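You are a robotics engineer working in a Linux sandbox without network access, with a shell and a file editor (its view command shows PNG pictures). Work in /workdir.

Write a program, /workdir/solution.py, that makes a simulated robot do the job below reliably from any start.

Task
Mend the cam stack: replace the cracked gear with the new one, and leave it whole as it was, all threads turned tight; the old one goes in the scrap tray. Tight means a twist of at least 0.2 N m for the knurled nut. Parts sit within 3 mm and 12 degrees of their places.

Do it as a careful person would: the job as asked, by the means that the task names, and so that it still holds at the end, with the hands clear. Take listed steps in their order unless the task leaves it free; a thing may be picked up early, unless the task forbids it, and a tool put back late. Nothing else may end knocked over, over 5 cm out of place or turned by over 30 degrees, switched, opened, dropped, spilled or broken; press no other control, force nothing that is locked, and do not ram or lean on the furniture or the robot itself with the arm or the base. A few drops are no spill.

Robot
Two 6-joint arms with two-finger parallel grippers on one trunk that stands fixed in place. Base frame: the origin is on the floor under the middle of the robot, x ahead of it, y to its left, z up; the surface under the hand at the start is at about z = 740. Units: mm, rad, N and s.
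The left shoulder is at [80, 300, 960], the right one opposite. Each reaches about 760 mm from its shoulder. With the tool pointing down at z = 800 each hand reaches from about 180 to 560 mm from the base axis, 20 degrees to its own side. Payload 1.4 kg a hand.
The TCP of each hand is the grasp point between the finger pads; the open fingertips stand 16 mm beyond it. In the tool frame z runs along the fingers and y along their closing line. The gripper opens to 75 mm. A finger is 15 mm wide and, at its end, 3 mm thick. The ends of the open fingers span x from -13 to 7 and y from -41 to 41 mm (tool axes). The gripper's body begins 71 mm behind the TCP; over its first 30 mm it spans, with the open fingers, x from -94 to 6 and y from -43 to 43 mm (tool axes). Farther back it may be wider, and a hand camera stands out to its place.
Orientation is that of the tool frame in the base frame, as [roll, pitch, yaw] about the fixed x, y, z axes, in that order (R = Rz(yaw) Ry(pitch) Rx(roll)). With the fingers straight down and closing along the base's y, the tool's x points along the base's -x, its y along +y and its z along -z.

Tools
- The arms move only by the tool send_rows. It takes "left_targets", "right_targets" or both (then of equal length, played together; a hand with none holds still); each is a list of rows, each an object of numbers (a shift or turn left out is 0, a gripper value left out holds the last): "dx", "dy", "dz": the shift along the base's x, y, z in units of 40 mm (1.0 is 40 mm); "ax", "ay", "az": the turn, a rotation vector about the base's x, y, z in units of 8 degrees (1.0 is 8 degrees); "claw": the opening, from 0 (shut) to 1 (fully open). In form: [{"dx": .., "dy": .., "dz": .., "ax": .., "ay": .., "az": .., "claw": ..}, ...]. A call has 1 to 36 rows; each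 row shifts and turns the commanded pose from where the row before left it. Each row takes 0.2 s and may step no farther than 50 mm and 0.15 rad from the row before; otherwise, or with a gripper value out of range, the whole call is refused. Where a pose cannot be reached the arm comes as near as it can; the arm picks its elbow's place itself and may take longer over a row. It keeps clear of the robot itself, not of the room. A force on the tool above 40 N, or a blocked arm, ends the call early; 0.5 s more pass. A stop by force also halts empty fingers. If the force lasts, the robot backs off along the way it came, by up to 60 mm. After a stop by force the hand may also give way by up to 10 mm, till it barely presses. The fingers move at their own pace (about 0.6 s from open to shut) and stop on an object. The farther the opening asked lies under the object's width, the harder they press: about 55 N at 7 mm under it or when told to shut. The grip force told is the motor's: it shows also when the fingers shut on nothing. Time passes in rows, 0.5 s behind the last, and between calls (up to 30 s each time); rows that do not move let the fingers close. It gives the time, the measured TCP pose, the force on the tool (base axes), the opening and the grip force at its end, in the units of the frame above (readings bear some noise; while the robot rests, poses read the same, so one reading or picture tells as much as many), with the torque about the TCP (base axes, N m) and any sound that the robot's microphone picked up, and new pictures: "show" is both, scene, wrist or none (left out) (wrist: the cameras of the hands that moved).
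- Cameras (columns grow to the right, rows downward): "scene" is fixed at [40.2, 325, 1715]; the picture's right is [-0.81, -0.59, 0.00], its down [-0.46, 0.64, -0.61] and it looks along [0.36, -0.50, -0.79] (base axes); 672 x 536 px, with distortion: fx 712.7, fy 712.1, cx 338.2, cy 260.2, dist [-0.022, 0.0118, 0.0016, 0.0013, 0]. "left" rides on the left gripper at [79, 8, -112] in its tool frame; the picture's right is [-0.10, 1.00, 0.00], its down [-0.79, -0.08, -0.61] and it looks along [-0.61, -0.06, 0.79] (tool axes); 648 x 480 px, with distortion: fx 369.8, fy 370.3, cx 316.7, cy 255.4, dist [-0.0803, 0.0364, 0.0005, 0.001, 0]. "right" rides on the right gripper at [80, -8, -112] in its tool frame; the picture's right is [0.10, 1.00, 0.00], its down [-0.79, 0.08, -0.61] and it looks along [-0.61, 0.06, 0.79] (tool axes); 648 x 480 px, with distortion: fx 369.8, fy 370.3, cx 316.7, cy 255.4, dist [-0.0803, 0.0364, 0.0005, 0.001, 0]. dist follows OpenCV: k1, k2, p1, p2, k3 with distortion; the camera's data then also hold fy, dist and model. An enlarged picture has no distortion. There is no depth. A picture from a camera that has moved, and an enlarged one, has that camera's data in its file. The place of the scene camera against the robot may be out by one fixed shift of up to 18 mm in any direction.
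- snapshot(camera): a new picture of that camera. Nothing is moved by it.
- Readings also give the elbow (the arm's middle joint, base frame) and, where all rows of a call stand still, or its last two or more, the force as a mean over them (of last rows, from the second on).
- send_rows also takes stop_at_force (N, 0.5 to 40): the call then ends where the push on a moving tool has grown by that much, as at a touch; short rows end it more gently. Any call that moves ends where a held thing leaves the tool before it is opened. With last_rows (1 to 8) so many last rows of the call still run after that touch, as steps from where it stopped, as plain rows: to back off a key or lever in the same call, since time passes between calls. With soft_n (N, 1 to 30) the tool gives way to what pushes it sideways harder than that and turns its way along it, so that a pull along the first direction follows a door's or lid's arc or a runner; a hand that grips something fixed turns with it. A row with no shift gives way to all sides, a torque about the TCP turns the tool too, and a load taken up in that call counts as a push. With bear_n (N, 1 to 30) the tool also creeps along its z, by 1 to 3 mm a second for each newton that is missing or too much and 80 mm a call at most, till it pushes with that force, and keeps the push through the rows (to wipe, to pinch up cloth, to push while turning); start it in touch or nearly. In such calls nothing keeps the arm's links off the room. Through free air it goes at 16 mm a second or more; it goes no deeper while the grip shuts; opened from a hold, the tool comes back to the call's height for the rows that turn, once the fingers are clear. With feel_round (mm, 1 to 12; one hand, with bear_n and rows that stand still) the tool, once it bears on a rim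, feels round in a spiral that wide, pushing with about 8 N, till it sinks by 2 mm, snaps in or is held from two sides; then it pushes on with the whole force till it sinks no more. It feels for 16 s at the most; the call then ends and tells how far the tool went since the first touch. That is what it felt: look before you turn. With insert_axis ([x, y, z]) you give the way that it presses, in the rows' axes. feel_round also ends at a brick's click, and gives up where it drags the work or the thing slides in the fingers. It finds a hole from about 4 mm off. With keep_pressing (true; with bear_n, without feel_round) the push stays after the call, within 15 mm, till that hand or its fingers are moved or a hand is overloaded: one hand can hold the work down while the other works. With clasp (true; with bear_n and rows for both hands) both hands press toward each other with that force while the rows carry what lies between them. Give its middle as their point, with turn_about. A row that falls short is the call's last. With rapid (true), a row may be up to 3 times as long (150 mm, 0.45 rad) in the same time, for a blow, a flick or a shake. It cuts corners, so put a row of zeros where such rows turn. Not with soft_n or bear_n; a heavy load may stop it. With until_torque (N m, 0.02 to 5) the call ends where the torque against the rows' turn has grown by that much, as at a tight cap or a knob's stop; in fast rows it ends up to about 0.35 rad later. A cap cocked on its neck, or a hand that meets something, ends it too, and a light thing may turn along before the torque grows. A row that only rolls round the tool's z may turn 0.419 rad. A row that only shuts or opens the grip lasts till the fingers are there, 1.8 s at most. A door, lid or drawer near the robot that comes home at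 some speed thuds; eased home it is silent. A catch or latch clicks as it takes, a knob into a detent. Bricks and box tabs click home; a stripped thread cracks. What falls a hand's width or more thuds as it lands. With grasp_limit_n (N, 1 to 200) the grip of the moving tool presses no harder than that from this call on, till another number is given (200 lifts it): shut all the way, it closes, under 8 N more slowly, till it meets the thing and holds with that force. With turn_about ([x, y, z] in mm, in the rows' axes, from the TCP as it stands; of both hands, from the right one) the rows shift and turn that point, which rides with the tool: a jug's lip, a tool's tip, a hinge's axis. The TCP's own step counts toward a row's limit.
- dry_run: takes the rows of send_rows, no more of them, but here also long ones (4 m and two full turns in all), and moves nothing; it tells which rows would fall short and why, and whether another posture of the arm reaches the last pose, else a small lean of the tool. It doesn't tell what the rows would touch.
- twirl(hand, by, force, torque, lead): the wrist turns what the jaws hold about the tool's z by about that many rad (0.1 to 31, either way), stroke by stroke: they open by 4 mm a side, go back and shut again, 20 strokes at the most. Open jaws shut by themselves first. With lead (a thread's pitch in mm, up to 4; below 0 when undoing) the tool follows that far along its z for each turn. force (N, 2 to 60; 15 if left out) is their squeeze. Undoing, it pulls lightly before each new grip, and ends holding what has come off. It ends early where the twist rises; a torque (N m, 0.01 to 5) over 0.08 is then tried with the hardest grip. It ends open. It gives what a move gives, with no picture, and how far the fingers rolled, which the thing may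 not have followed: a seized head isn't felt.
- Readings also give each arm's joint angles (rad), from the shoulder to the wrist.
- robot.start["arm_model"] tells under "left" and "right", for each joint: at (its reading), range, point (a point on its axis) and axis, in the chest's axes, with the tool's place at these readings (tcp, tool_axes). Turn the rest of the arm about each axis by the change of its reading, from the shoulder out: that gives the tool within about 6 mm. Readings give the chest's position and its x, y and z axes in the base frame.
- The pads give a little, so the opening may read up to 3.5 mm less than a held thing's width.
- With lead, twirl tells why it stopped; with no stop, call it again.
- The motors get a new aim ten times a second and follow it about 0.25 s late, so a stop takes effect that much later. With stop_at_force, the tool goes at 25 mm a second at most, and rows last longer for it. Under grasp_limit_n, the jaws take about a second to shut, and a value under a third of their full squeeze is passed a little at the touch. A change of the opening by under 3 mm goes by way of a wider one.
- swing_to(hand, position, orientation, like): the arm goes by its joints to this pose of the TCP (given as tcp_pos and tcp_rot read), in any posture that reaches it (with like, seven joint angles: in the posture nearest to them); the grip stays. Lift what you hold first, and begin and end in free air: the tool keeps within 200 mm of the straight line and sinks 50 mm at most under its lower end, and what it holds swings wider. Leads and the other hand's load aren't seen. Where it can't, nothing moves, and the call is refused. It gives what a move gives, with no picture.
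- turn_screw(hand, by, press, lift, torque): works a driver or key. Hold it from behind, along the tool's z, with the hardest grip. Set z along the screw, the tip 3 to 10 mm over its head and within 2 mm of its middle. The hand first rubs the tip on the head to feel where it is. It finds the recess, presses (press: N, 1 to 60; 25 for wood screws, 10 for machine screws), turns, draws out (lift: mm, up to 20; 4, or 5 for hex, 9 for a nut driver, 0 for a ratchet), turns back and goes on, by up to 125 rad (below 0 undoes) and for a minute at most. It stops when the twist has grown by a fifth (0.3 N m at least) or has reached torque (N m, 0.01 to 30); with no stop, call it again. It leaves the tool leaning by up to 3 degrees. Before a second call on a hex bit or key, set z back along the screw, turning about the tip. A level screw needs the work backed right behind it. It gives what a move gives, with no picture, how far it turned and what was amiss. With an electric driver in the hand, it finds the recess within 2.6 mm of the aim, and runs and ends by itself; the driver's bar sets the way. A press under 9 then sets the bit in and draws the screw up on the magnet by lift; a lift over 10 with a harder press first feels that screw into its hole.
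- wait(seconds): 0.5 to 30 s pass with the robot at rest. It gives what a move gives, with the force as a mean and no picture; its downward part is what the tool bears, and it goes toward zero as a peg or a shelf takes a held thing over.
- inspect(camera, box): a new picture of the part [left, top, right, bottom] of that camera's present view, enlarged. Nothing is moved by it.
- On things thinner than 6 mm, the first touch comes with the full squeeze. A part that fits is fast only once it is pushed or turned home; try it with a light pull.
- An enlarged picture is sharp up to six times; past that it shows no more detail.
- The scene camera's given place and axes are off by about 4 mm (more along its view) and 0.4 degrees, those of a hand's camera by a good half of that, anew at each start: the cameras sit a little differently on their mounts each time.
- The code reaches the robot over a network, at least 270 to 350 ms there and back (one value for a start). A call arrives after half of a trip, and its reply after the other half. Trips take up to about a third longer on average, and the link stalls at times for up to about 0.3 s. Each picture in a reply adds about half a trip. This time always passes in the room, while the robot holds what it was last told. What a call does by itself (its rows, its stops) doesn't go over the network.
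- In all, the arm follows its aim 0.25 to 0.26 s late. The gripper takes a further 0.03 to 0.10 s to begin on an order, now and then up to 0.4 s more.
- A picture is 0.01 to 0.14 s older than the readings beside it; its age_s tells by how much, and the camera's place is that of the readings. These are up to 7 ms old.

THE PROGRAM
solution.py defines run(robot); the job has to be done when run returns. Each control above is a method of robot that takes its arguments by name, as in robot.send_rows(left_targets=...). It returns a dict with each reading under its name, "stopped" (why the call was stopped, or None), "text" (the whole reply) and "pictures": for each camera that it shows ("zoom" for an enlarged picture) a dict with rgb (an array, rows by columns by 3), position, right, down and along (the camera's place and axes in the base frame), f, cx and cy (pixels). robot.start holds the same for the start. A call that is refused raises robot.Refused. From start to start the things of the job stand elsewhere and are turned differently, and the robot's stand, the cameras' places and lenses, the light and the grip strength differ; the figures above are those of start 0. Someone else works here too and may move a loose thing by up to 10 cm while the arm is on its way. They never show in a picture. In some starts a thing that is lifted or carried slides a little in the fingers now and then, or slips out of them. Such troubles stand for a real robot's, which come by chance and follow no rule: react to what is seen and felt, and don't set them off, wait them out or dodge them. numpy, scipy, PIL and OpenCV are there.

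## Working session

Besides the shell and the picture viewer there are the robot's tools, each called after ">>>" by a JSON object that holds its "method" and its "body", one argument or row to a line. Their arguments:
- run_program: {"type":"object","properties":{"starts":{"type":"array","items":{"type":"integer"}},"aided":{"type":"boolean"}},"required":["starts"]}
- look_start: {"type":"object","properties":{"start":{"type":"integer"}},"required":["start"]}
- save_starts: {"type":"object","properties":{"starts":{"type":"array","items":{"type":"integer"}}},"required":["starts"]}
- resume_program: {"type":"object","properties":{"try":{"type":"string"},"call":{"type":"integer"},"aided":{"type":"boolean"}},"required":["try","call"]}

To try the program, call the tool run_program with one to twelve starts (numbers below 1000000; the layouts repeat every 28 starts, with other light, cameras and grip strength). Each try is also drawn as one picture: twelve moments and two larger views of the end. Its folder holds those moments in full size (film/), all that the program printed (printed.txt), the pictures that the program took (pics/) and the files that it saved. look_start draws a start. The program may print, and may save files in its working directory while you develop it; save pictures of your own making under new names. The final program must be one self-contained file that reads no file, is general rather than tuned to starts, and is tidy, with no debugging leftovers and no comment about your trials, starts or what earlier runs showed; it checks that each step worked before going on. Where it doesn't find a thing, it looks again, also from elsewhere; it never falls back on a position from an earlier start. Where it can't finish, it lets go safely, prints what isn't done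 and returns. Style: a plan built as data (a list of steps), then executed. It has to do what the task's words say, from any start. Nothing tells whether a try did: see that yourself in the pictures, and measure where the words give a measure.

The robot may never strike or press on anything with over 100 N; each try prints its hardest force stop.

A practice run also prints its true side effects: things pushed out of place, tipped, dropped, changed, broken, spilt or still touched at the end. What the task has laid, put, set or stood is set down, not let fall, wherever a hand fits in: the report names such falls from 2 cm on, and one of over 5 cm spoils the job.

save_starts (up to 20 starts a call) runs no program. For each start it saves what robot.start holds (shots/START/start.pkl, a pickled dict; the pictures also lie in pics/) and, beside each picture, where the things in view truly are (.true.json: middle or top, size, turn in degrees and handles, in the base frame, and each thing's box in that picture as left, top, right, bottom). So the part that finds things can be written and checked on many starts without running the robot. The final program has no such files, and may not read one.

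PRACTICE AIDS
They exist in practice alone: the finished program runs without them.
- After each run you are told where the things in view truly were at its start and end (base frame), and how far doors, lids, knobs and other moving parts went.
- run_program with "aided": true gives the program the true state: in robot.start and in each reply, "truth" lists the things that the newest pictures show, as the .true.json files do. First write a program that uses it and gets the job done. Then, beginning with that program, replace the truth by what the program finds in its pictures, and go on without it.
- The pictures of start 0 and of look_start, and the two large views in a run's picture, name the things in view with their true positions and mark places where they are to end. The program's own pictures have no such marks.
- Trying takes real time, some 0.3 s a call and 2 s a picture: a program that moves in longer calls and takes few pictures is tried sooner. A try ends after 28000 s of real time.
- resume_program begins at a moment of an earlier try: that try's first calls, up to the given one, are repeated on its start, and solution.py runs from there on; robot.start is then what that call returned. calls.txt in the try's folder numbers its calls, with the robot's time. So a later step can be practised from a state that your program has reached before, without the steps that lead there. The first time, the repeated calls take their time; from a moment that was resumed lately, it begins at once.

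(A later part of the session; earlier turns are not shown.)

```bash
cd /workdir; for s in 0 5 10 3; do grep -a "^ P" runs/016_start$s/out.txt | sed 's/ P cmd//; s/yaws//; s/\.0 / /g; s/,//g' > tmp/p$s.txt; done; paste tmp/p0.txt tmp/p5.txt | expand -t 62; echo; paste tmp/p10.txt tmp/p3.txt | expand -t 62
```

```text
 120 lag 0.8 Mz 0.09 c 866 858  [175 -78 -81 -81]              115 lag 0.9 Mz 0.02 c 866 859  [53 -80 -81 -82]
 105 lag 0.7 Mz 0.00 c 866 858  [160 -78 -81 -81]              100 lag 1.3 Mz 0.06 c 866 859  [38 -80 -81 -82]
 90 lag 0.9 Mz 0.06 c 866 858  [145 -78 -81 -81]               85 lag 1 Mz 0.05 c 866 859  [23 -80 -81 -82]
 75 lag 0.8 Mz 0.06 c 866 858  [130 -78 -81 -81]               70 lag 0.9 Mz 0.00 c 866 859  [7 -80 -81 -82]
 60 lag 0.9 Mz 0.02 c 866 858  [115 -78 -81 -81]               55 lag 0.8 Mz 0.06 c 866 859  [-8 -80 -81 -82]
 45 lag 1 Mz 0.07 c 866 858  [100 -78 -81 -81]                 40 lag 1 Mz 0.01 c 866 859  [-22 -80 -81 -82]
 30 lag 0.7 Mz 0.09 c 866 858  [85 -78 -81 -81]                25 lag 1.1 Mz 0.09 c 866 859  [-37 -80 -81 -82]
 15 lag 0.6 Mz 0.06 c 866 858  [70 -78 -81 -81]                10 lag 0.8 Mz 0.03 c 866 859  [-53 -80 -81 -82]
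 0 lag 1 Mz 0.05 c 866 858  [55 -78 -81 -81]                   -5 lag 0.7 Mz 0.04 c 866 858  [-68 -80 -81 -82]
 -15 lag 0.7 Mz 0.03 c 865 858  [40 -78 -81 -81]               -20 lag 0.9 Mz 0.03 c 866 858  [-82 -80 -81 -82]
 -30 lag 0.6 Mz 0.10 c 865 858  [25 -78 -81 -81]               -35 lag 0.9 Mz 0.03 c 866 858  [-97 -80 -81 -82]
 -45 lag 0.9 Mz 0.03 c 865 858  [10 -78 -81 -81]               -50 lag 0.8 Mz 0.02 c 866 858  [-113 -80 -81 -82]
 -60 lag 1 Mz 0.03 c 865 858  [-5 -78 -81 -81]                 -65 lag 0.6 Mz 0.04 c 866 858  [-128 -80 -81 -82]
 -75 lag 0.7 Mz 0.04 c 865 858  [-20 -78 -81 -81]              -80 lag 0.5 Mz 0.07 c 866 858  [-143 -80 -81 -82]
 -90 lag 0.3 Mz 0.08 c 865 858  [-36 -79 -82 -81]              115 lag 0.9 Mz 0.05 c 866 858  [-157 -80 -81 -82]
 120 lag 0.6 Mz 0.10 c 865 858  [-50 -79 -82 -82]              100 lag 1 Mz 0.05 c 866 858  [-172 -80 -81 -82]
 105 lag 1 Mz 0.06 c 865 858  [-65 -86 -88 -88]                85 lag 1.3 Mz 0.03 c 866 858  [173 -80 -81 -82]
 90 lag 1.1 Mz 0.02 c 865 858  [-80 -94 -96 -96]               70 lag 0.9 Mz 0.04 c 865 858  [158 -80 -81 -82]
 75 lag 1.5 Mz 0.16 c 865 858  [-94 -97 -99 -99]               55 lag 0.9 Mz 0.06 c 865 858  [143 -80 -81 -82]
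 69 lag 1.4 Mz 0.12 c 865 857  [-100 -97 -99 -99]              40 lag 0.8 Mz 0.07 c 865 858  [128 -80 -81 -82]
 63 lag 1.5 Mz 0.11 c 865 857  [-106 -97 -99 -99]              25 lag 0.7 Mz 0.04 c 865 858  [113 -80 -81 -82]
 57 lag 1.5 Mz 0.12 c 865 857  [-112 -98 -99 -99]              10 lag 1 Mz 0.05 c 865 858  [98 -80 -82 -82]
 51 lag 1.4 Mz 0.12 c 865 857  [-118 -99 -100 -99]             -5 lag 1 Mz 0.02 c 865 858  [83 -81 -82 -82]
 45 lag 1.6 Mz 0.13 c 865 857  [-124 -99 -100 -100]            -20 lag 1.1 Mz 0.07 c 865 858  [68 -82 -83 -82]
 39 lag 1.6 Mz 0.14 c 865 857  [-130 -100 -100 -100]           -35 lag 1 Mz 0.06 c 865 858  [53 -87 -88 -88]
 33 lag 1.4 Mz 0.15 c 865 857  [-136 -101 -101 -100]           -50 lag 1.3 Mz 0.12 c 865 858  [38 -96 -97 -97]
 27 lag 1.8 Mz 0.15 c 865 857  [-141 -101 -101 -101]           -65 lag 1 Mz 0.11 c 865 858  [23 -99 -99 -99]
 21 lag 2 Mz 0.15 c 865 857  [-147 -102 -101 -101]             -80 lag 1.4 Mz 0.11 c 865 857  [9 -100 -100 -99]
 15 lag 1.9 Mz 0.11 c 865 857  [-153 -102 -101 -101]           115 lag 1.6 Mz 0.15 c 865 857  [-5 -100 -100 -100]
 9 lag 1.7 Mz 0.19 c 865 857  [-159 -103 -102 -101]            109 lag 1.8 Mz 0.16 c 865 857  [-11 -101 -100 -100]
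 3 lag 1.7 Mz 0.19 c 865 857  [-165 -104 -102 -102]            103 lag 1.8 Mz 0.12 c 865 857  [-17 -101 -100 -100]
 -3 lag 2.2 Mz 0.26 c 865 857  [-171 -104 -102 -102]           97 lag 1.9 Mz 0.13 c 865 857  [-23 -102 -101 -100]
 -9 lag 2.2 Mz 0.18 c 865 857  [-177 -105 -103 -102]           91 lag 2.4 Mz 0.16 c 865 857  [-29 -102 -101 -101]
 -15 lag 2.2 Mz 0.19 c 865 857  [177 -106 -103 -103]           85 lag 2.3 Mz 0.16 c 865 857  [-35 -103 -101 -101]
 -21 lag 1.9 Mz 0.25 c 865 857  [171 -107 -103 -103]           79 lag 2.4 Mz 0.12 c 865 857  [-41 -104 -101 -101]
 -27 lag 1.9 Mz 0.20 c 865 857  [165 -108 -104 -103]           73 lag 2 Mz 0.17 c 865 857  [-47 -104 -102 -102]
 -33 lag 2 Mz 0.20 c 865 857  [160 -108 -104 -103]             67 lag 2.3 Mz 0.18 c 865 857  [-53 -105 -102 -102]
 -39 lag 2.4 Mz 0.25 c 865 857  [154 -109 -104 -104]           61 lag 2.4 Mz 0.26 c 865 857  [-59 -106 -102 -102]
 -45 lag 2.1 Mz 0.22 c 865 857  [148 -110 -104 -104]           55 lag 2.1 Mz 0.19 c 865 857  [-65 -107 -103 -102]
 -51 lag 2.5 Mz 0.23 c 865 857  [142 -111 -104 -104]           49 lag 2.2 Mz 0.24 c 865 857  [-71 -108 -103 -103]
 -57 lag 2.3 Mz 0.23 c 865 857  [136 -112 -105 -104]           43 lag 2.3 Mz 0.21 c 865 857  [-77 -108 -103 -103]
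 -63 lag 2.1 Mz 0.21 c 865 857  [130 -113 -105 -105]           37 lag 2.2 Mz 0.18 c 865 857  [-83 -109 -104 -103]
 -69 lag 2.2 Mz 0.23 c 865 857  [124 -114 -105 -105]           31 lag 2.5 Mz 0.25 c 865 857  [-88 -110 -104 -104]
 -75 lag 2.2 Mz 0.26 c 865 857  [118 -115 -105 -105]           25 lag 2.4 Mz 0.29 c 865 857  [-94 -111 -104 -104]
 -81 lag 2.3 Mz 0.19 c 865 857  [113 -116 -106 -105]           19 lag 2.4 Mz 0.20 c 865 857  [-100 -112 -104 -104]
 -87 lag 2.1 Mz 0.24 c 864 857  [107 -117 -106 -105]           13 lag 2.6 Mz 0.27 c 865 857  [-106 -113 -105 -104]
 P [106 -117 -105 -105 -105 -94 -92 -92]                       7 lag 2.6 Mz 0.21 c 865 857  [-112 -115 -105 -105]
 P [106 -117 -105 -105 -105 -94 -92 -92]                       1 lag 2.4 Mz 0.23 c 865 857  [-118 -116 -105 -105]
 P [106 -117 -105 -105 -105 -94 -92 -92]                       -5 lag 2.6 Mz 0.23 c 865 857  [-124 -118 -105 -105]
 P [106 -117 -105 -105 -105 -94 -92 -92]                       -11 lag 2.8 Mz 0.26 c 865 857  [-130 -120 -106 -105]
                                                               -17 lag 2.4 Mz 0.25 c 864 857  [-136 -121 -106 -105]
                                                               P [-136 -121 -105 -105 -105 -94 -93 -92]
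                                                               P [-136 -121 -105 -105 -105 -94 -93 -92]
                                                               P [-136 -121 -105 -105 -105 -94 -93 -92]
                                                               P [-136 -121 -105 -105 -105 -94 -93 -92]

 120 lag 0.5 Mz 0.03 c 866 858  [-136 -81 -82 -82]             125 lag 0.6 Mz 0.06 c 866 858  [168 -80 -82 -82]
 105 lag 0.5 Mz 0.09 c 866 858  [-151 -81 -82 -82]             110 lag 0.7 Mz 0.03 c 866 858  [153 -80 -82 -82]
 90 lag 0.6 Mz 0.07 c 866 858  [-166 -81 -82 -82]              95 lag 0.8 Mz 0.05 c 866 858  [138 -80 -82 -82]
 75 lag 1.2 Mz 0.06 c 866 858  [179 -81 -82 -82]               80 lag 0.9 Mz 0.02 c 866 858  [123 -80 -82 -82]
 60 lag 0.6 Mz 0.04 c 866 858  [164 -81 -82 -82]               65 lag 0.6 Mz 0.02 c 866 858  [108 -80 -82 -82]
 45 lag 0.9 Mz 0.05 c 866 858  [149 -81 -82 -82]               50 lag 0.8 Mz 0.03 c 866 858  [93 -80 -82 -82]
 30 lag 1 Mz 0.03 c 866 858  [134 -81 -82 -82]                 35 lag 0.8 Mz 0.03 c 866 858  [78 -80 -82 -82]
 15 lag 0.9 Mz 0.03 c 866 858  [119 -81 -82 -82]               20 lag 0.7 Mz 0.08 c 866 858  [63 -80 -82 -82]
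 0 lag 0.8 Mz 0.04 c 866 858  [104 -81 -82 -82]                5 lag 0.7 Mz 0.02 c 866 858  [48 -80 -82 -82]
 -15 lag 0.9 Mz 0.03 c 865 858  [89 -81 -82 -82]               -10 lag 0.7 Mz 0.02 c 865 858  [32 -80 -82 -82]
 -30 lag 0.8 Mz 0.04 c 865 858  [74 -81 -82 -82]               -25 lag 0.8 Mz 0.03 c 865 858  [18 -80 -82 -82]
 -45 lag 1.2 Mz 0.03 c 865 858  [59 -81 -82 -82]               -40 lag 0.8 Mz 0.00 c 865 858  [3 -80 -82 -82]
 -60 lag 1.2 Mz 0.05 c 865 858  [44 -81 -82 -82]               -55 lag 0.9 Mz 0.03 c 865 858  [-12 -80 -82 -82]
 -75 lag 0.9 Mz 0.04 c 865 858  [29 -81 -82 -82]               -70 lag 0.8 Mz 0.02 c 865 858  [-27 -81 -82 -82]
 -90 lag 0.7 Mz 0.05 c 865 858  [14 -81 -82 -82]               -85 lag 0.7 Mz 0.09 c 865 858  [-43 -81 -82 -82]
 120 lag 0.9 Mz 0.02 c 865 858  [0 -81 -82 -82]                125 lag 0.8 Mz 0.04 c 865 858  [-57 -81 -82 -82]
 105 lag 1.1 Mz 0.08 c 865 858  [-15 -89 -89 -89]              110 lag 0.7 Mz 0.08 c 865 858  [-72 -88 -89 -89]
 90 lag 1.1 Mz 0.09 c 865 858  [-30 -89 -89 -89]               95 lag 1 Mz 0.04 c 865 858  [-87 -89 -89 -89]
 75 lag 1.5 Mz 0.09 c 865 858  [-44 -89 -90 -90]               80 lag 1.7 Mz 0.14 c 865 858  [-101 -90 -91 -90]
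 69 lag 1.6 Mz 0.08 c 865 858  [-50 -90 -90 -90]               74 lag 1.3 Mz 0.11 c 865 858  [-107 -96 -96 -96]
 63 lag 1.4 Mz 0.11 c 865 857  [-56 -90 -90 -90]               68 lag 1.3 Mz 0.16 c 865 857  [-113 -96 -96 -96]
 57 lag 1.6 Mz 0.12 c 865 857  [-62 -90 -90 -90]               53 lag 1.4 Mz 0.16 c 865 857  [-128 -100 -100 -100]
 51 lag 1.6 Mz 0.14 c 865 857  [-68 -91 -90 -90]               47 lag 1.5 Mz 0.13 c 865 857  [-134 -101 -100 -100]
 45 lag 1.8 Mz 0.12 c 865 857  [-74 -94 -93 -93]               41 lag 1.6 Mz 0.16 c 865 857  [-140 -101 -100 -100]
 39 lag 1.8 Mz 0.16 c 865 857  [-80 -99 -98 -98]               35 lag 1.5 Mz 0.15 c 865 857  [-146 -102 -101 -101]
 33 lag 2 Mz 0.12 c 865 857  [-86 -100 -99 -99]                29 lag 1.7 Mz 0.17 c 865 857  [-152 -103 -101 -101]
 27 lag 1.8 Mz 0.13 c 865 857  [-92 -101 -99 -99]              23 lag 1.8 Mz 0.16 c 865 857  [-158 -103 -101 -101]
 21 lag 2 Mz 0.15 c 865 857  [-97 -102 -99 -99]                17 lag 1.7 Mz 0.16 c 865 857  [-164 -104 -102 -102]
 15 lag 1.8 Mz 0.14 c 865 857  [-104 -102 -100 -99]            11 lag 1.8 Mz 0.15 c 865 857  [-170 -105 -102 -102]
 9 lag 1.9 Mz 0.18 c 865 857  [-110 -103 -100 -100]            5 lag 2 Mz 0.19 c 865 857  [-175 -106 -102 -102]
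 3 lag 2.1 Mz 0.20 c 865 857  [-115 -104 -100 -100]            -1 lag 1.9 Mz 0.16 c 865 857  [179 -107 -103 -103]
 -3 lag 1.9 Mz 0.20 c 865 857  [-121 -104 -101 -100]           -7 lag 1.7 Mz 0.21 c 865 857  [173 -107 -103 -103]
 -9 lag 2.1 Mz 0.18 c 865 857  [-127 -105 -101 -101]           -13 lag 1.8 Mz 0.21 c 865 857  [167 -108 -104 -103]
 -15 lag 2.1 Mz 0.20 c 865 857  [-133 -106 -101 -101]          -19 lag 1.9 Mz 0.23 c 865 857  [161 -109 -104 -104]
 -21 lag 2.1 Mz 0.21 c 865 857  [-139 -107 -102 -101]          -25 lag 2.1 Mz 0.20 c 865 857  [155 -110 -104 -104]
 -27 lag 2.1 Mz 0.21 c 865 857  [-145 -108 -102 -102]          -31 lag 2.3 Mz 0.24 c 865 857  [149 -111 -104 -104]
 -33 lag 2 Mz 0.23 c 865 857  [-151 -109 -102 -102]            -37 lag 1.9 Mz 0.26 c 865 857  [143 -111 -105 -104]
 -39 lag 2.3 Mz 0.22 c 865 857  [-157 -110 -103 -102]          -43 lag 2.1 Mz 0.25 c 865 857  [137 -112 -105 -104]
 -45 lag 2.2 Mz 0.26 c 865 857  [-163 -110 -103 -103]          -49 lag 2.3 Mz 0.31 c 865 857  [131 -113 -105 -105]
 -51 lag 2.1 Mz 0.31 c 865 857  [-169 -112 -103 -103]          -55 lag 2.2 Mz 0.21 c 865 857  [125 -114 -105 -105]
 -57 lag 2.2 Mz 0.21 c 865 857  [-175 -113 -104 -103]          -61 lag 2.3 Mz 0.20 c 865 857  [120 -115 -105 -105]
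 -63 lag 2.4 Mz 0.27 c 865 857  [180 -114 -104 -104]           -67 lag 2.3 Mz 0.31 c 865 857  [114 -116 -106 -105]
 -69 lag 2.5 Mz 0.23 c 865 857  [174 -116 -105 -104]           -73 lag 2.2 Mz 0.28 c 865 857  [107 -118 -106 -105]
 -75 lag 2.1 Mz 0.24 c 865 857  [168 -117 -105 -104]           -79 lag 2.4 Mz 0.23 c 864 857  [102 -119 -106 -106]
 -81 lag 2.5 Mz 0.22 c 865 857  [162 -118 -105 -105]           P [101 -119 -106 -105 -105 -93 -92 -92]
 -87 lag 2.5 Mz 0.26 c 864 857  [156 -119 -105 -105]           P [101 -119 -106 -105 -105 -93 -92 -92]
 P [156 -119 -105 -105 -105 -98 -96 -92]                       P [101 -119 -106 -105 -105 -93 -92 -92]
 P [156 -119 -105 -105 -105 -98 -96 -92]                       P [101 -119 -106 -105 -105 -93 -92 -92]
 P [156 -119 -105 -105 -105 -98 -96 -92]                      
 P [156 -119 -105 -105 -105 -98 -96 -92]                      
```

```bash
cd /workdir && rm -f dev/extra.py && cat mk.sh && wc -l src/* && cat src/e_job.py
```

```text
#!/bin/bash
# mk.sh final | mk.sh STOP [run step]
cd /workdir
if [ "$1" = final ]; then cat src/*.py > solution.py; exit; fi
(cat src/*.py dev/harness.py; echo "STOP=${1:-99}"
if [ -n "$2" ]; then l=$(grep -a "^$3 " runs/$2/state.txt | tail -1); echo "STATE='$(echo $l | cut -d' ' -f3)'"; echo "resume at log index $(echo $l | cut -d' ' -f2)" >&2; else echo "STATE=None"; fi; [ -f dev/extra.py ] && cat dev/extra.py ) > solution.py
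python3 -m py_compile solution.py
  124 src/a_geo.py
  105 src/b_parts.py
  276 src/c_vision.py
  156 src/d_arm.py
  594 src/e_job.py
 1255 total


# ---------------------------------------------------------------- the job

WORLD = np.eye(4)
HEADING = -35
HEADINGS = range(-100, 150, 5)
HOVER = TABLE + 50
SQUEEZE = 35
TIGHT = 0.35
RESTING = (30, 30, 0.3, 0.005, 0.005, 1)
THREADED = (0.4, 0.4, 0.3, 0.005, 0.005, 1)
CLIMBING = (0.25, 0.25, 3, 0.01, 0.01, 1)
HELD = (0.4, 0.4, 1, 0.015, 0.015, 1)
SPOTS = sorted(((x, y) for x in range(-204, 69, 68) for y in range(-178, 170, 68)),
               key=lambda p: np.hypot(p[0] + 70, p[1] + 130))
LOOKOUTS = [(x, y, heading) for x in (-200, -100, 10) for y, heading in ((-190, -15), (90, 15))]


@dataclass(eq=False)
class Part:
    """A thing of the job: what it may be, the height of its top on the stack, and where it was last seen."""
    shapes: list
    seat: float = None
    X: np.ndarray = None
    lost: bool = False

    @property
    def shape(self):
        return self.shapes[0]

    @property
    def on_shaft(self):
        return not self.lost and np.hypot(*self.X[:2, 3]) < 8

    @property
    def depth(self):
        """How far down its wall the fingertips go."""
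        return 9 if self.shape is NUT else min(0.56 * self.shape.height, 6.5)

    @property
    def opening(self):
        return 2 * self.shape.radius + 15


def shaft(above):
    """The bodies of what sticks out of a part whose top is at this height."""
    pieces = ((SHOULDER, tube(6.4, above, SHOULDER)), (KEY_TOP, box((-9.3, -5), (-2.3, 2.3), (above + 1, KEY_TOP))),
              (STUD_TOP - 1, tube(4.3, max(above, SHOULDER), STUD_TOP)))
    return [body for top, body in pieces if above < top]


def less_shaft(view, X):
    return view.without(WORLD, shaft(X[2, 3] if np.hypot(*X[:2, 3]) < 8 else BOSS))


def spare_stud(T):
    """T, or so much higher that the gripper's underside stays off the stud."""
    return raised(T, max(0, UNDERSIDE + 2 - apply(inv(T), (0, 0, STUD_TOP))[2]))


def about(A, B, mm, degrees):
    d = offset(A, B)
    return norm(d[:3]) < mm and norm(d[3:]) < rad(degrees)


class Job:
    def __init__(self, robot):
        self.arm = Arm(robot)
        stacked = lambda shapes, seat: Part(list(shapes), seat, flat(0, 0, seat))
        self.old, self.plate, self.nut = stacked([OLD_GEAR], 790), stacked([PLATE], 858), stacked([NUT], 872.5)
        self.cams = [stacked(CAMS, seat) for seat in range(800, 851, 10)]
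        self.new, self.tray = Part([NEW_GEAR], 790, WORLD, True), Part([TRAY], None, WORLD, True)
        self.parts = [self.old, self.new, *self.cams, self.plate, self.nut, self.tray]
        self.held = self.grip = None
        self.lean = 10

    # ------------------------------------------------------------ seeing

    def top(self):
        return max((p for p in self.parts if p.on_shaft and p is not self.held), key=lambda p: p.X[2, 3], default=None)

    def measure(self, view, shape, X, spread, reach=8, turned=15):
        """Where a thing is that should be at X to within spread, or None. What stands still also teaches the arm."""
        view = less_shaft(view, X)
        guess, score = spot_part(view, shape, X, reach, turned)
        if score < 0.27:
            return None
        if shape is TRAY:
            return guess
        fit = fit_part(view, shape, guess)
        if fit.share < 0.45 or fit.count < 55:
            return None
        X = X @ flat(0, 0, 0, yaw_of(inv(X) @ fit.X))
        if spread is not HELD:
            self.arm.learn(view, fit, X, spread)
        return blend(X, spread, fit, spread in (HELD, RESTING))

    def less_stack(self, view):
        top = self.top()
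        return view.without(WORLD, [tube(26, BASE_TOP + 10, top.X[2, 3] if top else BOSS), *shaft(BOSS)])

    def sight_base(self, view, reach=0):
        X = flat(0, 0, BASE_TOP)
        guess, score = spot_base(view, X, reach) if reach else (X, 1)
        fit = fit_base(view if reach else self.less_stack(view), guess)
        if score > 0.2 and fit.count > 25 and fit.share > 0.45:
            self.arm.learn(view, fit, X, np.r_[[0.2] * 3, [0.001] * 3], trusted=True)
            return True

    def sight(self):
        """Look, and correct the grip and the arm by what shows. Returns the view less the hand and its load."""
        view = self.arm.view()
        if self.held:
            shape, X = self.held.shape, self.arm.tool() @ self.grip
            seen = self.measure(view, shape, X, HELD)
            if seen is None:
                seen = self.measure(view, shape, X, HELD, 16, 180)
            if seen is not None:
                X, self.grip = seen, inv(self.arm.tool()) @ seen
            view = view.without(X, [shape.body])
        self.sight_base(view)
        return view

    def identify(self, view, part):
        """Tell which of the cams this is, so that it goes back where it was."""
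        scores = [spot_part(less_shaft(view, part.X), shape, part.X, 8, 15)[1] for shape in part.shapes]
        if max(scores) > 0.4:
            part.shapes = [part.shapes[np.argmax(scores)]]
            for other in self.cams:
                other.shapes = [shape for shape in other.shapes if other is part or shape is not part.shape]

    def seen(self, view, part, guesses, spread, reach=8, turned=15):
        """Whether the part shows at the best of these poses; if so, note where."""
        X = guesses[0]
        if len(guesses) > 1:
            X = max(guesses, key=lambda X: spot_part(less_shaft(view, X), part.shape, X, reach, turned)[1])
        X = self.measure(view, part.shape, X, spread, reach, turned)
        if X is not None:
            part.X, part.lost = X, False
        return X is not None

    def seen_again(self, view, part):
        """Whether the part is still about where it was."""
        if len(part.shapes) > 1:
            self.identify(view, part)
        if len(part.shapes) > 1:
            return False
        if not part.on_shaft:
            return self.seen(self.less_stack(view), part, [part.X], RESTING, 14, 20)
        if part.shape is not NUT and abs(part.X[2, 3] - part.seat) < 2:
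            return self.seen(view, part, [flat(0, 0, part.seat)], THREADED)
        return self.seen(view, part, [flat(0, 0, part.X[2, 3], yaw_of(part.X))], CLIMBING)

    def seen_on_shaft(self, part):
        """Look for a part at every height where it can come to rest on the shaft."""
        self.travel(hand_at((0, 0, 900), HEADING, self.lean))
        view = self.sight()
        if len(part.shapes) > 1:
            self.identify(view, part)
        seat = min(part.seat - part.shape.height, THREAD_TOP)
        feet = [foot for foot in (seat, seat + 8, KEY_TOP, SHOULDER, THREAD_TOP, STUD_TOP) if foot >= seat]
        guesses = [flat(0, 0, foot + part.shape.height, yaw_of(part.X) * (foot >= KEY_TOP)) for foot in feet]
        return self.seen(view, part, guesses, CLIMBING, 6, 18)

    def find(self, part):
        """Search from here, then from places ever farther from where the part was last."""
        shape, ruled_out = part.shape, [box((-300, 400), (KIT_BORDER + 40, 700), [TABLE])]
        part.lost = True
        if part.X[2, 3] > BOSS and np.hypot(*part.X[:2, 3]) < 40 and self.seen_on_shaft(part):
            return
        lookouts = sorted(LOOKOUTS, key=lambda p: np.hypot(p[0] + 40 - part.X[0, 3], p[1] - part.X[1, 3]))
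        for lookout in (None, *lookouts):
            if lookout:
                self.travel(hand_at((*lookout[:2], 930), lookout[2], self.lean))
            view = self.less_stack(self.sight()).without(WORLD, ruled_out)
            middle = apply(view.T, (0, 0, 0.8 * (view.T[2, 3] - TABLE)))[:2]
            X, score = spot_part(view, shape, flat(*middle, TABLE + shape.height), 200, 180)
            if score > 0.35:
                if self.seen_close_up(part, X):
                    return
                ruled_out.append(apply(X, shape.body))
        raise Trouble(f"the {shape.name} is nowhere to be seen")

    def seen_close_up(self, part, X):
        T = self.choose((abs(h) + 3 * abs(lean - self.lean), self.facing(hand_axes(h, lean), part.shape, X))
                        for h in HEADINGS for lean in (self.lean, 2, 22, 33))
        if T is None:
            return False
        self.travel(T, None if self.held else OPEN)
        return self.seen(self.less_stack(self.sight()), part, [X], RESTING, 25, 180)

    def facing(self, R, shape, X):
        """The hand's pose, with these axes, from which a thing at X shows just past the fingertips."""
        return pose(X[:3, 3] - R @ apply(self.arm.mount, (130 + 1.3 * shape.radius) * np.array([0, -0.42, 1])), R)

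    # ------------------------------------------------------------ moving

    def room(self, points, skip=()):
        """How far these points keep from the known things, each taken as an upright block with round corners."""
        blocks = [(WORLD, (0, 0), 27, STUD_TOP), (flat(8, 0, 0), (45, 62), 0, BASE_TOP), (flat(36, 0, 0), (9, 55), 0, POST_TOP)]
        for part in self.parts:
            if not (part.lost or part.on_shaft or part is self.held or part in skip):
                size = (TRAY.rim.max(0)[:2], 0) if part is self.tray else ((0, 0), part.shape.radius)
                blocks.append((flat(*part.X[:2, 3], 0, yaw_of(part.X)), *size, part.X[2, 3]))
        gaps = []
        for X, half, radius, top in blocks:
            P = apply(inv(X), points)
            gaps.append(np.maximum(norm(np.maximum(abs(P[:, :2]) - half, 0), axis=1) - radius, P[:, 2] - top).min())
        return min(gaps)

    def outline(self, gap):
        """Points on the hand, its camera and its load, in the tool's frame."""
        body = box(np.linspace(-97, 12, 6), np.linspace(-50, 50, 5), [UNDERSIDE])
        camera = MOUNT[:3, 3] + box((-25, 0, 28), (-25, 0, 25), (-25, 25))
        load = apply(self.grip, self.held.shape.body) if self.held else np.zeros((0, 3))
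        return np.r_[np.reshape(fingers(gap), (-1, 3)), body, camera, load]

    def choose(self, options, gap=OPEN, skip=()):
        """The cheapest of these (cost, pose) that the hand can take, if possible with room to spare; or None."""
        poses, outline = [T for _, T in sorted(options, key=lambda option: option[0])], self.outline(gap)
        for least in (7, 1):
            for T in poses:
                if self.room(apply(T, outline), skip) > least and self.arm.reaches(T) and self.arm.reaches(raised(T, 35)):
                    return T

    def check(self, stopped):
        if self.held and self.arm.gap < 2 * self.held.shape.radius - 11:
            part, self.held = self.held, None
            part.X, part.lost = self.arm.tool() @ self.grip, True
            raise Trouble(f"the {part.shape.name} slipped from the fingers")
        if stopped:
            raise Trouble(stopped)

    def travel(self, goal, gap=None):
        """Up, across at the least height that clears all things, and down."""
        arm = self.arm
        start, outline = arm.tool(), self.outline(gap or arm.gap)
        for height in np.arange(HOVER, 960, 12):
            up, over = (raised(T, max(0, height - tip_height(T))) for T in (start, goal))
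            ends = [arm.links.within(arm.joints(T)) for T in (up, over)]
            count = int(max(norm(offset(up, over)[:3]) / 40, norm(offset(up, over)[3:]) / 0.13)) + 1
            if all(self.room(apply(arm.true(q, arm.x), outline)) > 7 for q in np.linspace(*ends, 4 * count + 1)):
                break
        rise = int((up[2, 3] - start[2, 3]) / 30) + 1
        way = [arm.reading(between(start, up, (k + 1) / rise)) for k in range(rise)]
        self.check(arm.send(way + [arm.links.forward(q) for q in np.linspace(*ends, count + 1)[1:]], gap))
        self.check(arm.glide(goal, 25))

    def settle(self, goal, within=1.0, tries=3, step=8):
        """Go to the goal by the readings. Returns how far the hand stays off it."""
        for _ in range(tries):
            if norm(self.arm.miss(goal) * (1, 1, 0.8)) < within:
                break
            self.check(self.arm.glide(goal, step))
        return self.arm.miss(goal)

    def release(self):
        part, self.held = self.held, None
        part.X = self.arm.tool() @ self.grip
        self.check(self.arm.send([], part.opening))

    # ------------------------------------------------------------ taking and placing

    def grasp_for(self, part):
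        """The hand's pose on a part, so that it will have the usual heading when the keyway faces the key."""
        yaw = yaw_of(part.X)
        X = flat(*part.X[:3, 3], yaw) if part.on_shaft else part.X

        def grasp(heading, lean):
            return X @ hand_at((0, 0, -part.depth), heading - yaw, lean)

        if part.on_shaft:
            steep = part is self.old or grasp(HEADING, self.lean)[2, 3] < spare_stud(grasp(HEADING, self.lean))[2, 3] - 2.5
            return spare_stud(grasp(0, 33) if steep else grasp(HEADING, self.lean))
        wanted = HEADING + (yaw if part is not self.nut else 0)
        options = ((abs(wrap(h - wanted)) + 4 * abs(more), grasp(h, self.lean + more))
                   for h in HEADINGS for more in (0, 4, -4, 9, -9))
        T = self.choose(options, part.opening, (part, self.tray) if self.in_tray(part) else (part,))
        if T is None:
            raise Trouble(f"the hand cannot get at the {part.shape.name}")
        return T

    def take(self, part):
        arm = self.arm
        if self.held is part:
            return
        looked = False
        for _ in range(5):
            if part.lost:
                self.find(part)
            T = self.grasp_for(part)
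            hover = raised(T, part.depth + 14 if part.on_shaft else HOVER - TABLE - 10)
            if looked and about(hover, arm.tool(), 9, 12):
                break
            self.travel(hover, part.opening)
            looked = self.seen_again(self.sight(), part)
            part.lost = not looked
        else:
            raise Trouble(f"the {part.shape.name} is not where it seemed to be")
        self.settle(T, 1.3, 5)
        self.check(arm.send([], 0, grasp_limit_n=SQUEEZE))
        if abs(arm.gap - 2 * part.shape.radius + 2) > 7:
            part.lost = True
            raise Trouble(f"the fingers missed the {part.shape.name}")
        self.seen_again(self.sight(), part)
        depth = -apply(inv(part.X) @ arm.tool(), TIP)[2]
        if not 2.5 < depth < part.shape.height - 1:
            raise Trouble(f"the fingers came to the wrong height on the {part.shape.name}")
        self.held, self.grip = part, inv(arm.tool()) @ part.X
        if part.on_shaft:
            self.draw_off()

    def draw_off(self):
        """Lift the held part off the shaft."""
        part, T = self.held, self.arm.tool()
        X = T @ self.grip
        goal = flat(-X[0, 3], -X[1, 3], STUD_TOP + 9 + part.shape.height - X[2, 3]) @ T
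        self.check(self.arm.glide(goal, 9))
        if self.arm.miss(goal)[2] > 4 and self.settle(goal)[2] > 4:
            self.release()
            part.lost = True
            raise Trouble(f"the {part.shape.name} sticks on the shaft")

    def held_at(self, x, y, top, heading):
        """The hand's pose, with that heading, that holds the part level with its top at this place."""
        return flat(x, y, top, heading - heading_of(inv(self.grip))) @ inv(self.grip)

    def preview(self, T, shape, X):
        """Go where the camera sees past the load to X, with the hand turned as in T, and look."""
        T = self.facing(T[:3, :3], shape, X)
        while self.room(apply(T, self.outline(self.arm.gap))) < 7:
            T = raised(T, 10)
        self.travel(T)
        return self.less_stack(self.sight())

    def set_down(self, x, y, floor, heading):
        part = self.held
        T = self.held_at(x, y, floor + part.shape.height, heading)
        self.travel(raised(T, 25))
        miss = self.settle(raised(T, -1), 1.5, 2)
        if miss[2] < -6:
            raise Trouble(f"the {part.shape.name} meets something")
        self.release()
        part.X = flat(*part.X[:2, 3], floor + part.shape.height, yaw_of(part.X))
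        self.check(self.arm.glide(raised(T, 40), 20))
        part.lost = not self.seen_again(self.sight(), part)

    def park(self):
        """Set the held part down on a free spot of the mat, turned for an easy grip later."""
        part = self.held
        wanted = heading_of(inv(self.grip)) if part is not self.nut else HEADING
        for x, y in SPOTS:
            later = hand_at((x, y, TABLE + 5), HEADING, self.lean)
            if self.room([(x, y, TABLE)]) < 41 or self.room(apply(later, self.outline(OPEN))) < 7 or not self.arm.reaches(later):
                continue
            top = TABLE + part.shape.height
            T = self.choose((abs(wrap(h - wanted)), self.held_at(x, y, top, h)) for h in HEADINGS)
            if T is not None and is_free(self.preview(T, NEW_GEAR, flat(x, y, TABLE)), flat(x, y, TABLE), 35):
                return self.set_down(x, y, TABLE, heading_of(T))
        raise Trouble("there is no free spot on the mat")

    def in_tray(self, part):
        inside = TRAY.rim.max(0)[:2] - 20
        return not (part.lost or self.tray.lost) and (abs(apply(inv(self.tray.X), part.X[:3, 3])[:2]) < inside).all()

    def threading_pose(self, foot, yaw=0):
        """The hand's pose that holds the part on the shaft's axis with its foot at this height."""
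        heading = heading_of(inv(self.grip)) if self.held is not self.nut else HEADING
        return self.held_at(0, 0, foot + self.held.shape.height, heading + yaw)

    def grip_suits(self):
        T = self.threading_pose(STUD_TOP + 7)
        return abs(heading_of(T) - HEADING) < 27 and self.arm.reaches(T) and -T[2, 2] > np.cos(rad(25))

    def align(self, foot, yaw=0):
        """Bring the held part over the shaft's axis, by sight."""
        for _ in range(4):
            self.sight_top(self.sight())
            goal = self.threading_pose(foot, yaw)
            if norm(self.arm.miss(goal) * (1, 1, 0.3)) < 0.7 and about(goal, self.arm.tool(), 5, 2):
                break
            self.check(self.arm.glide(goal, 5))
            self.settle(goal, 0.6)

    def sight_top(self, view):
        top = self.top()
        if top and len(top.shapes) == 1:
            self.seen_again(view, top)

    def lower_past(self, edge, foot):
        """Lower the held part's foot past an edge of the shaft. Returns the yaw at which it went."""
        part = self.held
        for yaw in (0, 0, 7, -7, 0, 14, -14) if edge == KEY_TOP else (0,) * 6:
            if self.settle(self.threading_pose(foot, yaw), 1.5, 2, 5)[2] > -3:
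                return yaw
            view = self.arm.view()
            self.sight_base(view.without(self.arm.tool() @ self.grip, [part.shape.body]))
            X = self.arm.tool() @ self.grip
            if abs(X[2, 3] - part.shape.height - edge) < 2.5:
                X = self.measure(view, part.shape, raised(X, edge + part.shape.height - X[2, 3]), (3, 3, 0.3, 0.02, 0.02, 1))
                self.grip = self.grip if X is None else inv(self.arm.tool()) @ X
            self.settle(self.threading_pose(edge + 4), 1)
            self.align(edge + 3)
        self.draw_off()
        self.park()
        raise Trouble(f"the {part.shape.name} does not go onto the shaft")

    # ------------------------------------------------------------ turning the nut

    def sweep(self):
        """The lean, and the first and last heading, of the widest stroke about the stud."""
        runs = []
        for lean in (8, 11, 5, 14):
            free = "".join("x" if all(self.arm.reaches(hand_at((0, 0, z), h, lean)) for z in (861, 879)) else " " for h in HEADINGS)
            run = max(free.split(" "), key=len)
            first = HEADINGS[free.index(run)]
            runs.append((min(len(run), 34), -abs(lean - 8), lean, first, first + 5 * len(run) - 5))
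        return max(runs)[2:]

    def close_on_nut(self, heading, lean, force):
        """Turn the open hand back to this heading, look at the nut and grip it."""
        arm, nut = self.arm, self.nut

        def grasp(heading, above=0):
            return hand_at((0, 0, nut.X[2, 3] - nut.depth + above), heading, lean)

        if norm(arm.miss(grasp(heading_of(arm.tool())))) < 14:
            headings = np.linspace(heading_of(arm.tool()), heading, 11)
            self.check(arm.send([arm.reading(grasp(h, 3)) for h in headings], nut.opening, rapid=True))
        else:
            self.travel(grasp(heading, nut.depth + 12), nut.opening)
        if not self.seen_again(self.sight(), nut):
            raise Trouble("the nut is not to be seen")
        self.settle(grasp(heading), 1.5, 2)
        self.check(arm.send([], 0, grasp_limit_n=force))
        if abs(arm.gap - 25) > 4:
            raise Trouble("the fingers missed the nut")

    def stroke(self, first, last, lean, push, **options):
        """Turn the gripped nut from one heading to the other, following its thread."""
        arm = self.arm
        height = tip_height(arm.tool()) - push
        headings = np.linspace(first, last, int(abs(last - first) / (20 if options.get("rapid") else 8)) + 2)[1:]
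        return arm.send([arm.reading(hand_at((0, 0, height + PITCH * (h - first) / 360), h, lean)) for h in headings], **options)

    # ------------------------------------------------------------ the steps

    def survey(self):
        """Find the stack, and learn the arm's errors from several sides of it."""
        arm = self.arm
        for place in (None, (-60, 0), (-60, -120), (-60, 120), (-160, 0)):
            if place:
                self.travel(hand_at((*place, 960), 0, 15))
            if self.sight_base(arm.view(), 200):
                break
        else:
            raise Trouble("the stack is nowhere to be seen")
        sightings = 0
        for x, y, z, heading, lean in ((-70, 0, 940, 0, 5), (-20, 20, 905, -45, 10), (-10, -20, 905, 70, 8), (0, 0, 900, 110, 10)):
            self.travel(hand_at((x, y, z), heading, lean))
            view = arm.view()
            sightings += bool(self.sight_base(view, 40)) + bool(self.sight_base(view))
            self.seen(view, self.nut, [flat(0, 0, self.nut.seat)], THREADED)
        if sightings < 5:
            raise Trouble("the stack's base is not to be seen")
        self.lean = next((lean for lean in (10, 13, 16) if arm.reaches(hand_at((0, 0, 892), HEADING, lean - 1))), 19)

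    def unscrew(self):
        arm, nut = self.arm, self.nut
        lean, first, last = self.sweep()
        for _ in range(40):
            seated = nut.X[2, 3] < nut.seat + 1
            self.close_on_nut(first, lean, 35 if seated else 15)
            grip = inv(arm.tool()) @ nut.X
            self.stroke(first, last, lean, -1, **({"until_torque": 1.5} if seated else {"rapid": True}))
            nut.X = raised(nut.X, PITCH * (heading_of(arm.tool()) - first) / 360)
            if nut.X[2, 3] > THREAD_TOP + NUT.height - 2.5:
                before = arm.tool()
                arm.glide(raised(before, 8), 5)
                if arm.tool()[2, 3] > before[2, 3] + 3.5 and arm.gap > 20:
                    self.held, self.grip = nut, grip
                    return self.draw_off()
                arm.glide(before, 8)
        raise Trouble("the nut does not come off")

    def set_aside(self, part):
        self.take(part)
        self.park()

    def scrap(self, part):
        tray = self.tray
        if not self.held and self.in_tray(part):
            return
        self.take(part)
        for _ in range(4):
            if tray.lost:
                self.find(tray)
            X, floor = tray.X, TABLE + 4
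            T = self.choose(((abs(h), self.held_at(*X[:2, 3], floor + part.shape.height, h)) for h in HEADINGS), skip=(tray,))
            if T is None:
                raise Trouble("the tray is out of reach")
            tray.lost = not self.seen_again(self.preview(T, TRAY, X), tray)
            if not tray.lost and about(X, tray.X, 10, 20):
                self.set_down(*tray.X[:2, 3], floor, heading_of(T))
                break
        if self.held or not self.in_tray(part):
            raise Trouble(f"the {part.shape.name} is not in the tray")

    def fit(self, part):
        """Thread a part onto the shaft and lower it to its seat; the nut, to the start of the thread."""
        seat = THREAD_TOP if part is self.nut else part.seat - part.shape.height
        for _ in range(4):
            self.take(part)
            if self.grip_suits():
                break
            self.park()
        else:
            raise Trouble(f"no grip on the {part.shape.name} suits the shaft")
        self.travel(self.threading_pose(STUD_TOP + 9))
        self.align(STUD_TOP + 4)
        yaw = 0
        for edge in (STUD_TOP, SHOULDER, KEY_TOP):
            if edge > seat:
                yaw = self.lower_past(edge, max(edge - 6, seat))
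        self.settle(spare_stud(self.threading_pose(seat - 1, yaw)), 1.5, 2)
        self.release()
        self.check(self.arm.glide(raised(self.arm.tool(), 14)))
        part.X = flat(0, 0, seat + part.shape.height)
        if not self.seen(self.sight(), part, [part.X], CLIMBING) or abs(part.X[2, 3] - part.shape.height - seat) > 2:
            part.lost = True
            raise Trouble(f"the {part.shape.name} is not on its seat")

    def tighten(self):
        arm, nut = self.arm, self.nut
        lean, last, first = self.sweep()
        for _ in range(45):
            near = nut.X[2, 3] < nut.seat + 2
            self.close_on_nut(first, lean, 28 if near else 12)
            stopped = self.stroke(first, last, lean, 3, **({"until_torque": TIGHT} if near else {"rapid": True}))
            nut.X = raised(nut.X, PITCH * (heading_of(arm.tool()) - first) / 360)
            if near and stopped and "torque" in stopped:
                return
        raise Trouble("the nut does not get tight")

    def withdraw(self):
        self.travel(hand_at((-150, -60, 930), 0, self.lean), OPEN)

    def recover(self):
        """After a trouble: empty fingers open, so that nothing is dragged along."""
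        if not self.held:
            self.arm.send([], 68)


def plan(job):
    """The steps in their order: (what it does, the method, its arguments)."""
    return [("find the stack", job.survey),
            ("find the new gear", job.find, job.new),
            ("find the scrap tray", job.find, job.tray),
            ("unscrew the nut", job.unscrew),
            ("set the nut aside", job.set_aside, job.nut),
            ("set the pressure plate aside", job.set_aside, job.plate),
            *((f"set cam {k + 1} aside", job.set_aside, cam) for k, cam in reversed(list(enumerate(job.cams)))),
            ("scrap the cracked gear", job.scrap, job.old),
            ("fit the new gear", job.fit, job.new),
            *((f"fit cam {k + 1}", job.fit, cam) for k, cam in enumerate(job.cams)),
            ("fit the pressure plate", job.fit, job.plate),
            ("put the nut on", job.fit, job.nut),
            ("tighten the nut", job.tighten),
            ("clear the hand", job.withdraw)]


def attempt(job, name, step, *arguments):
    for _ in range(5):
        try:
            step(*arguments)
            return True
        except Trouble as trouble:
            print(f"{name}: {trouble}")
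            job.recover()
    return False


def run(robot):
    job = Job(robot)
    steps = plan(job)
    for k, step in enumerate(steps):
        if not attempt(job, *step):
            if job.held:
                attempt(job, "let go", job.park)
            attempt(job, *steps[-1])
            print("Not done:", "; ".join(name for name, *_ in steps[k:]))
            return
    print("The cam stack is mended.")
```

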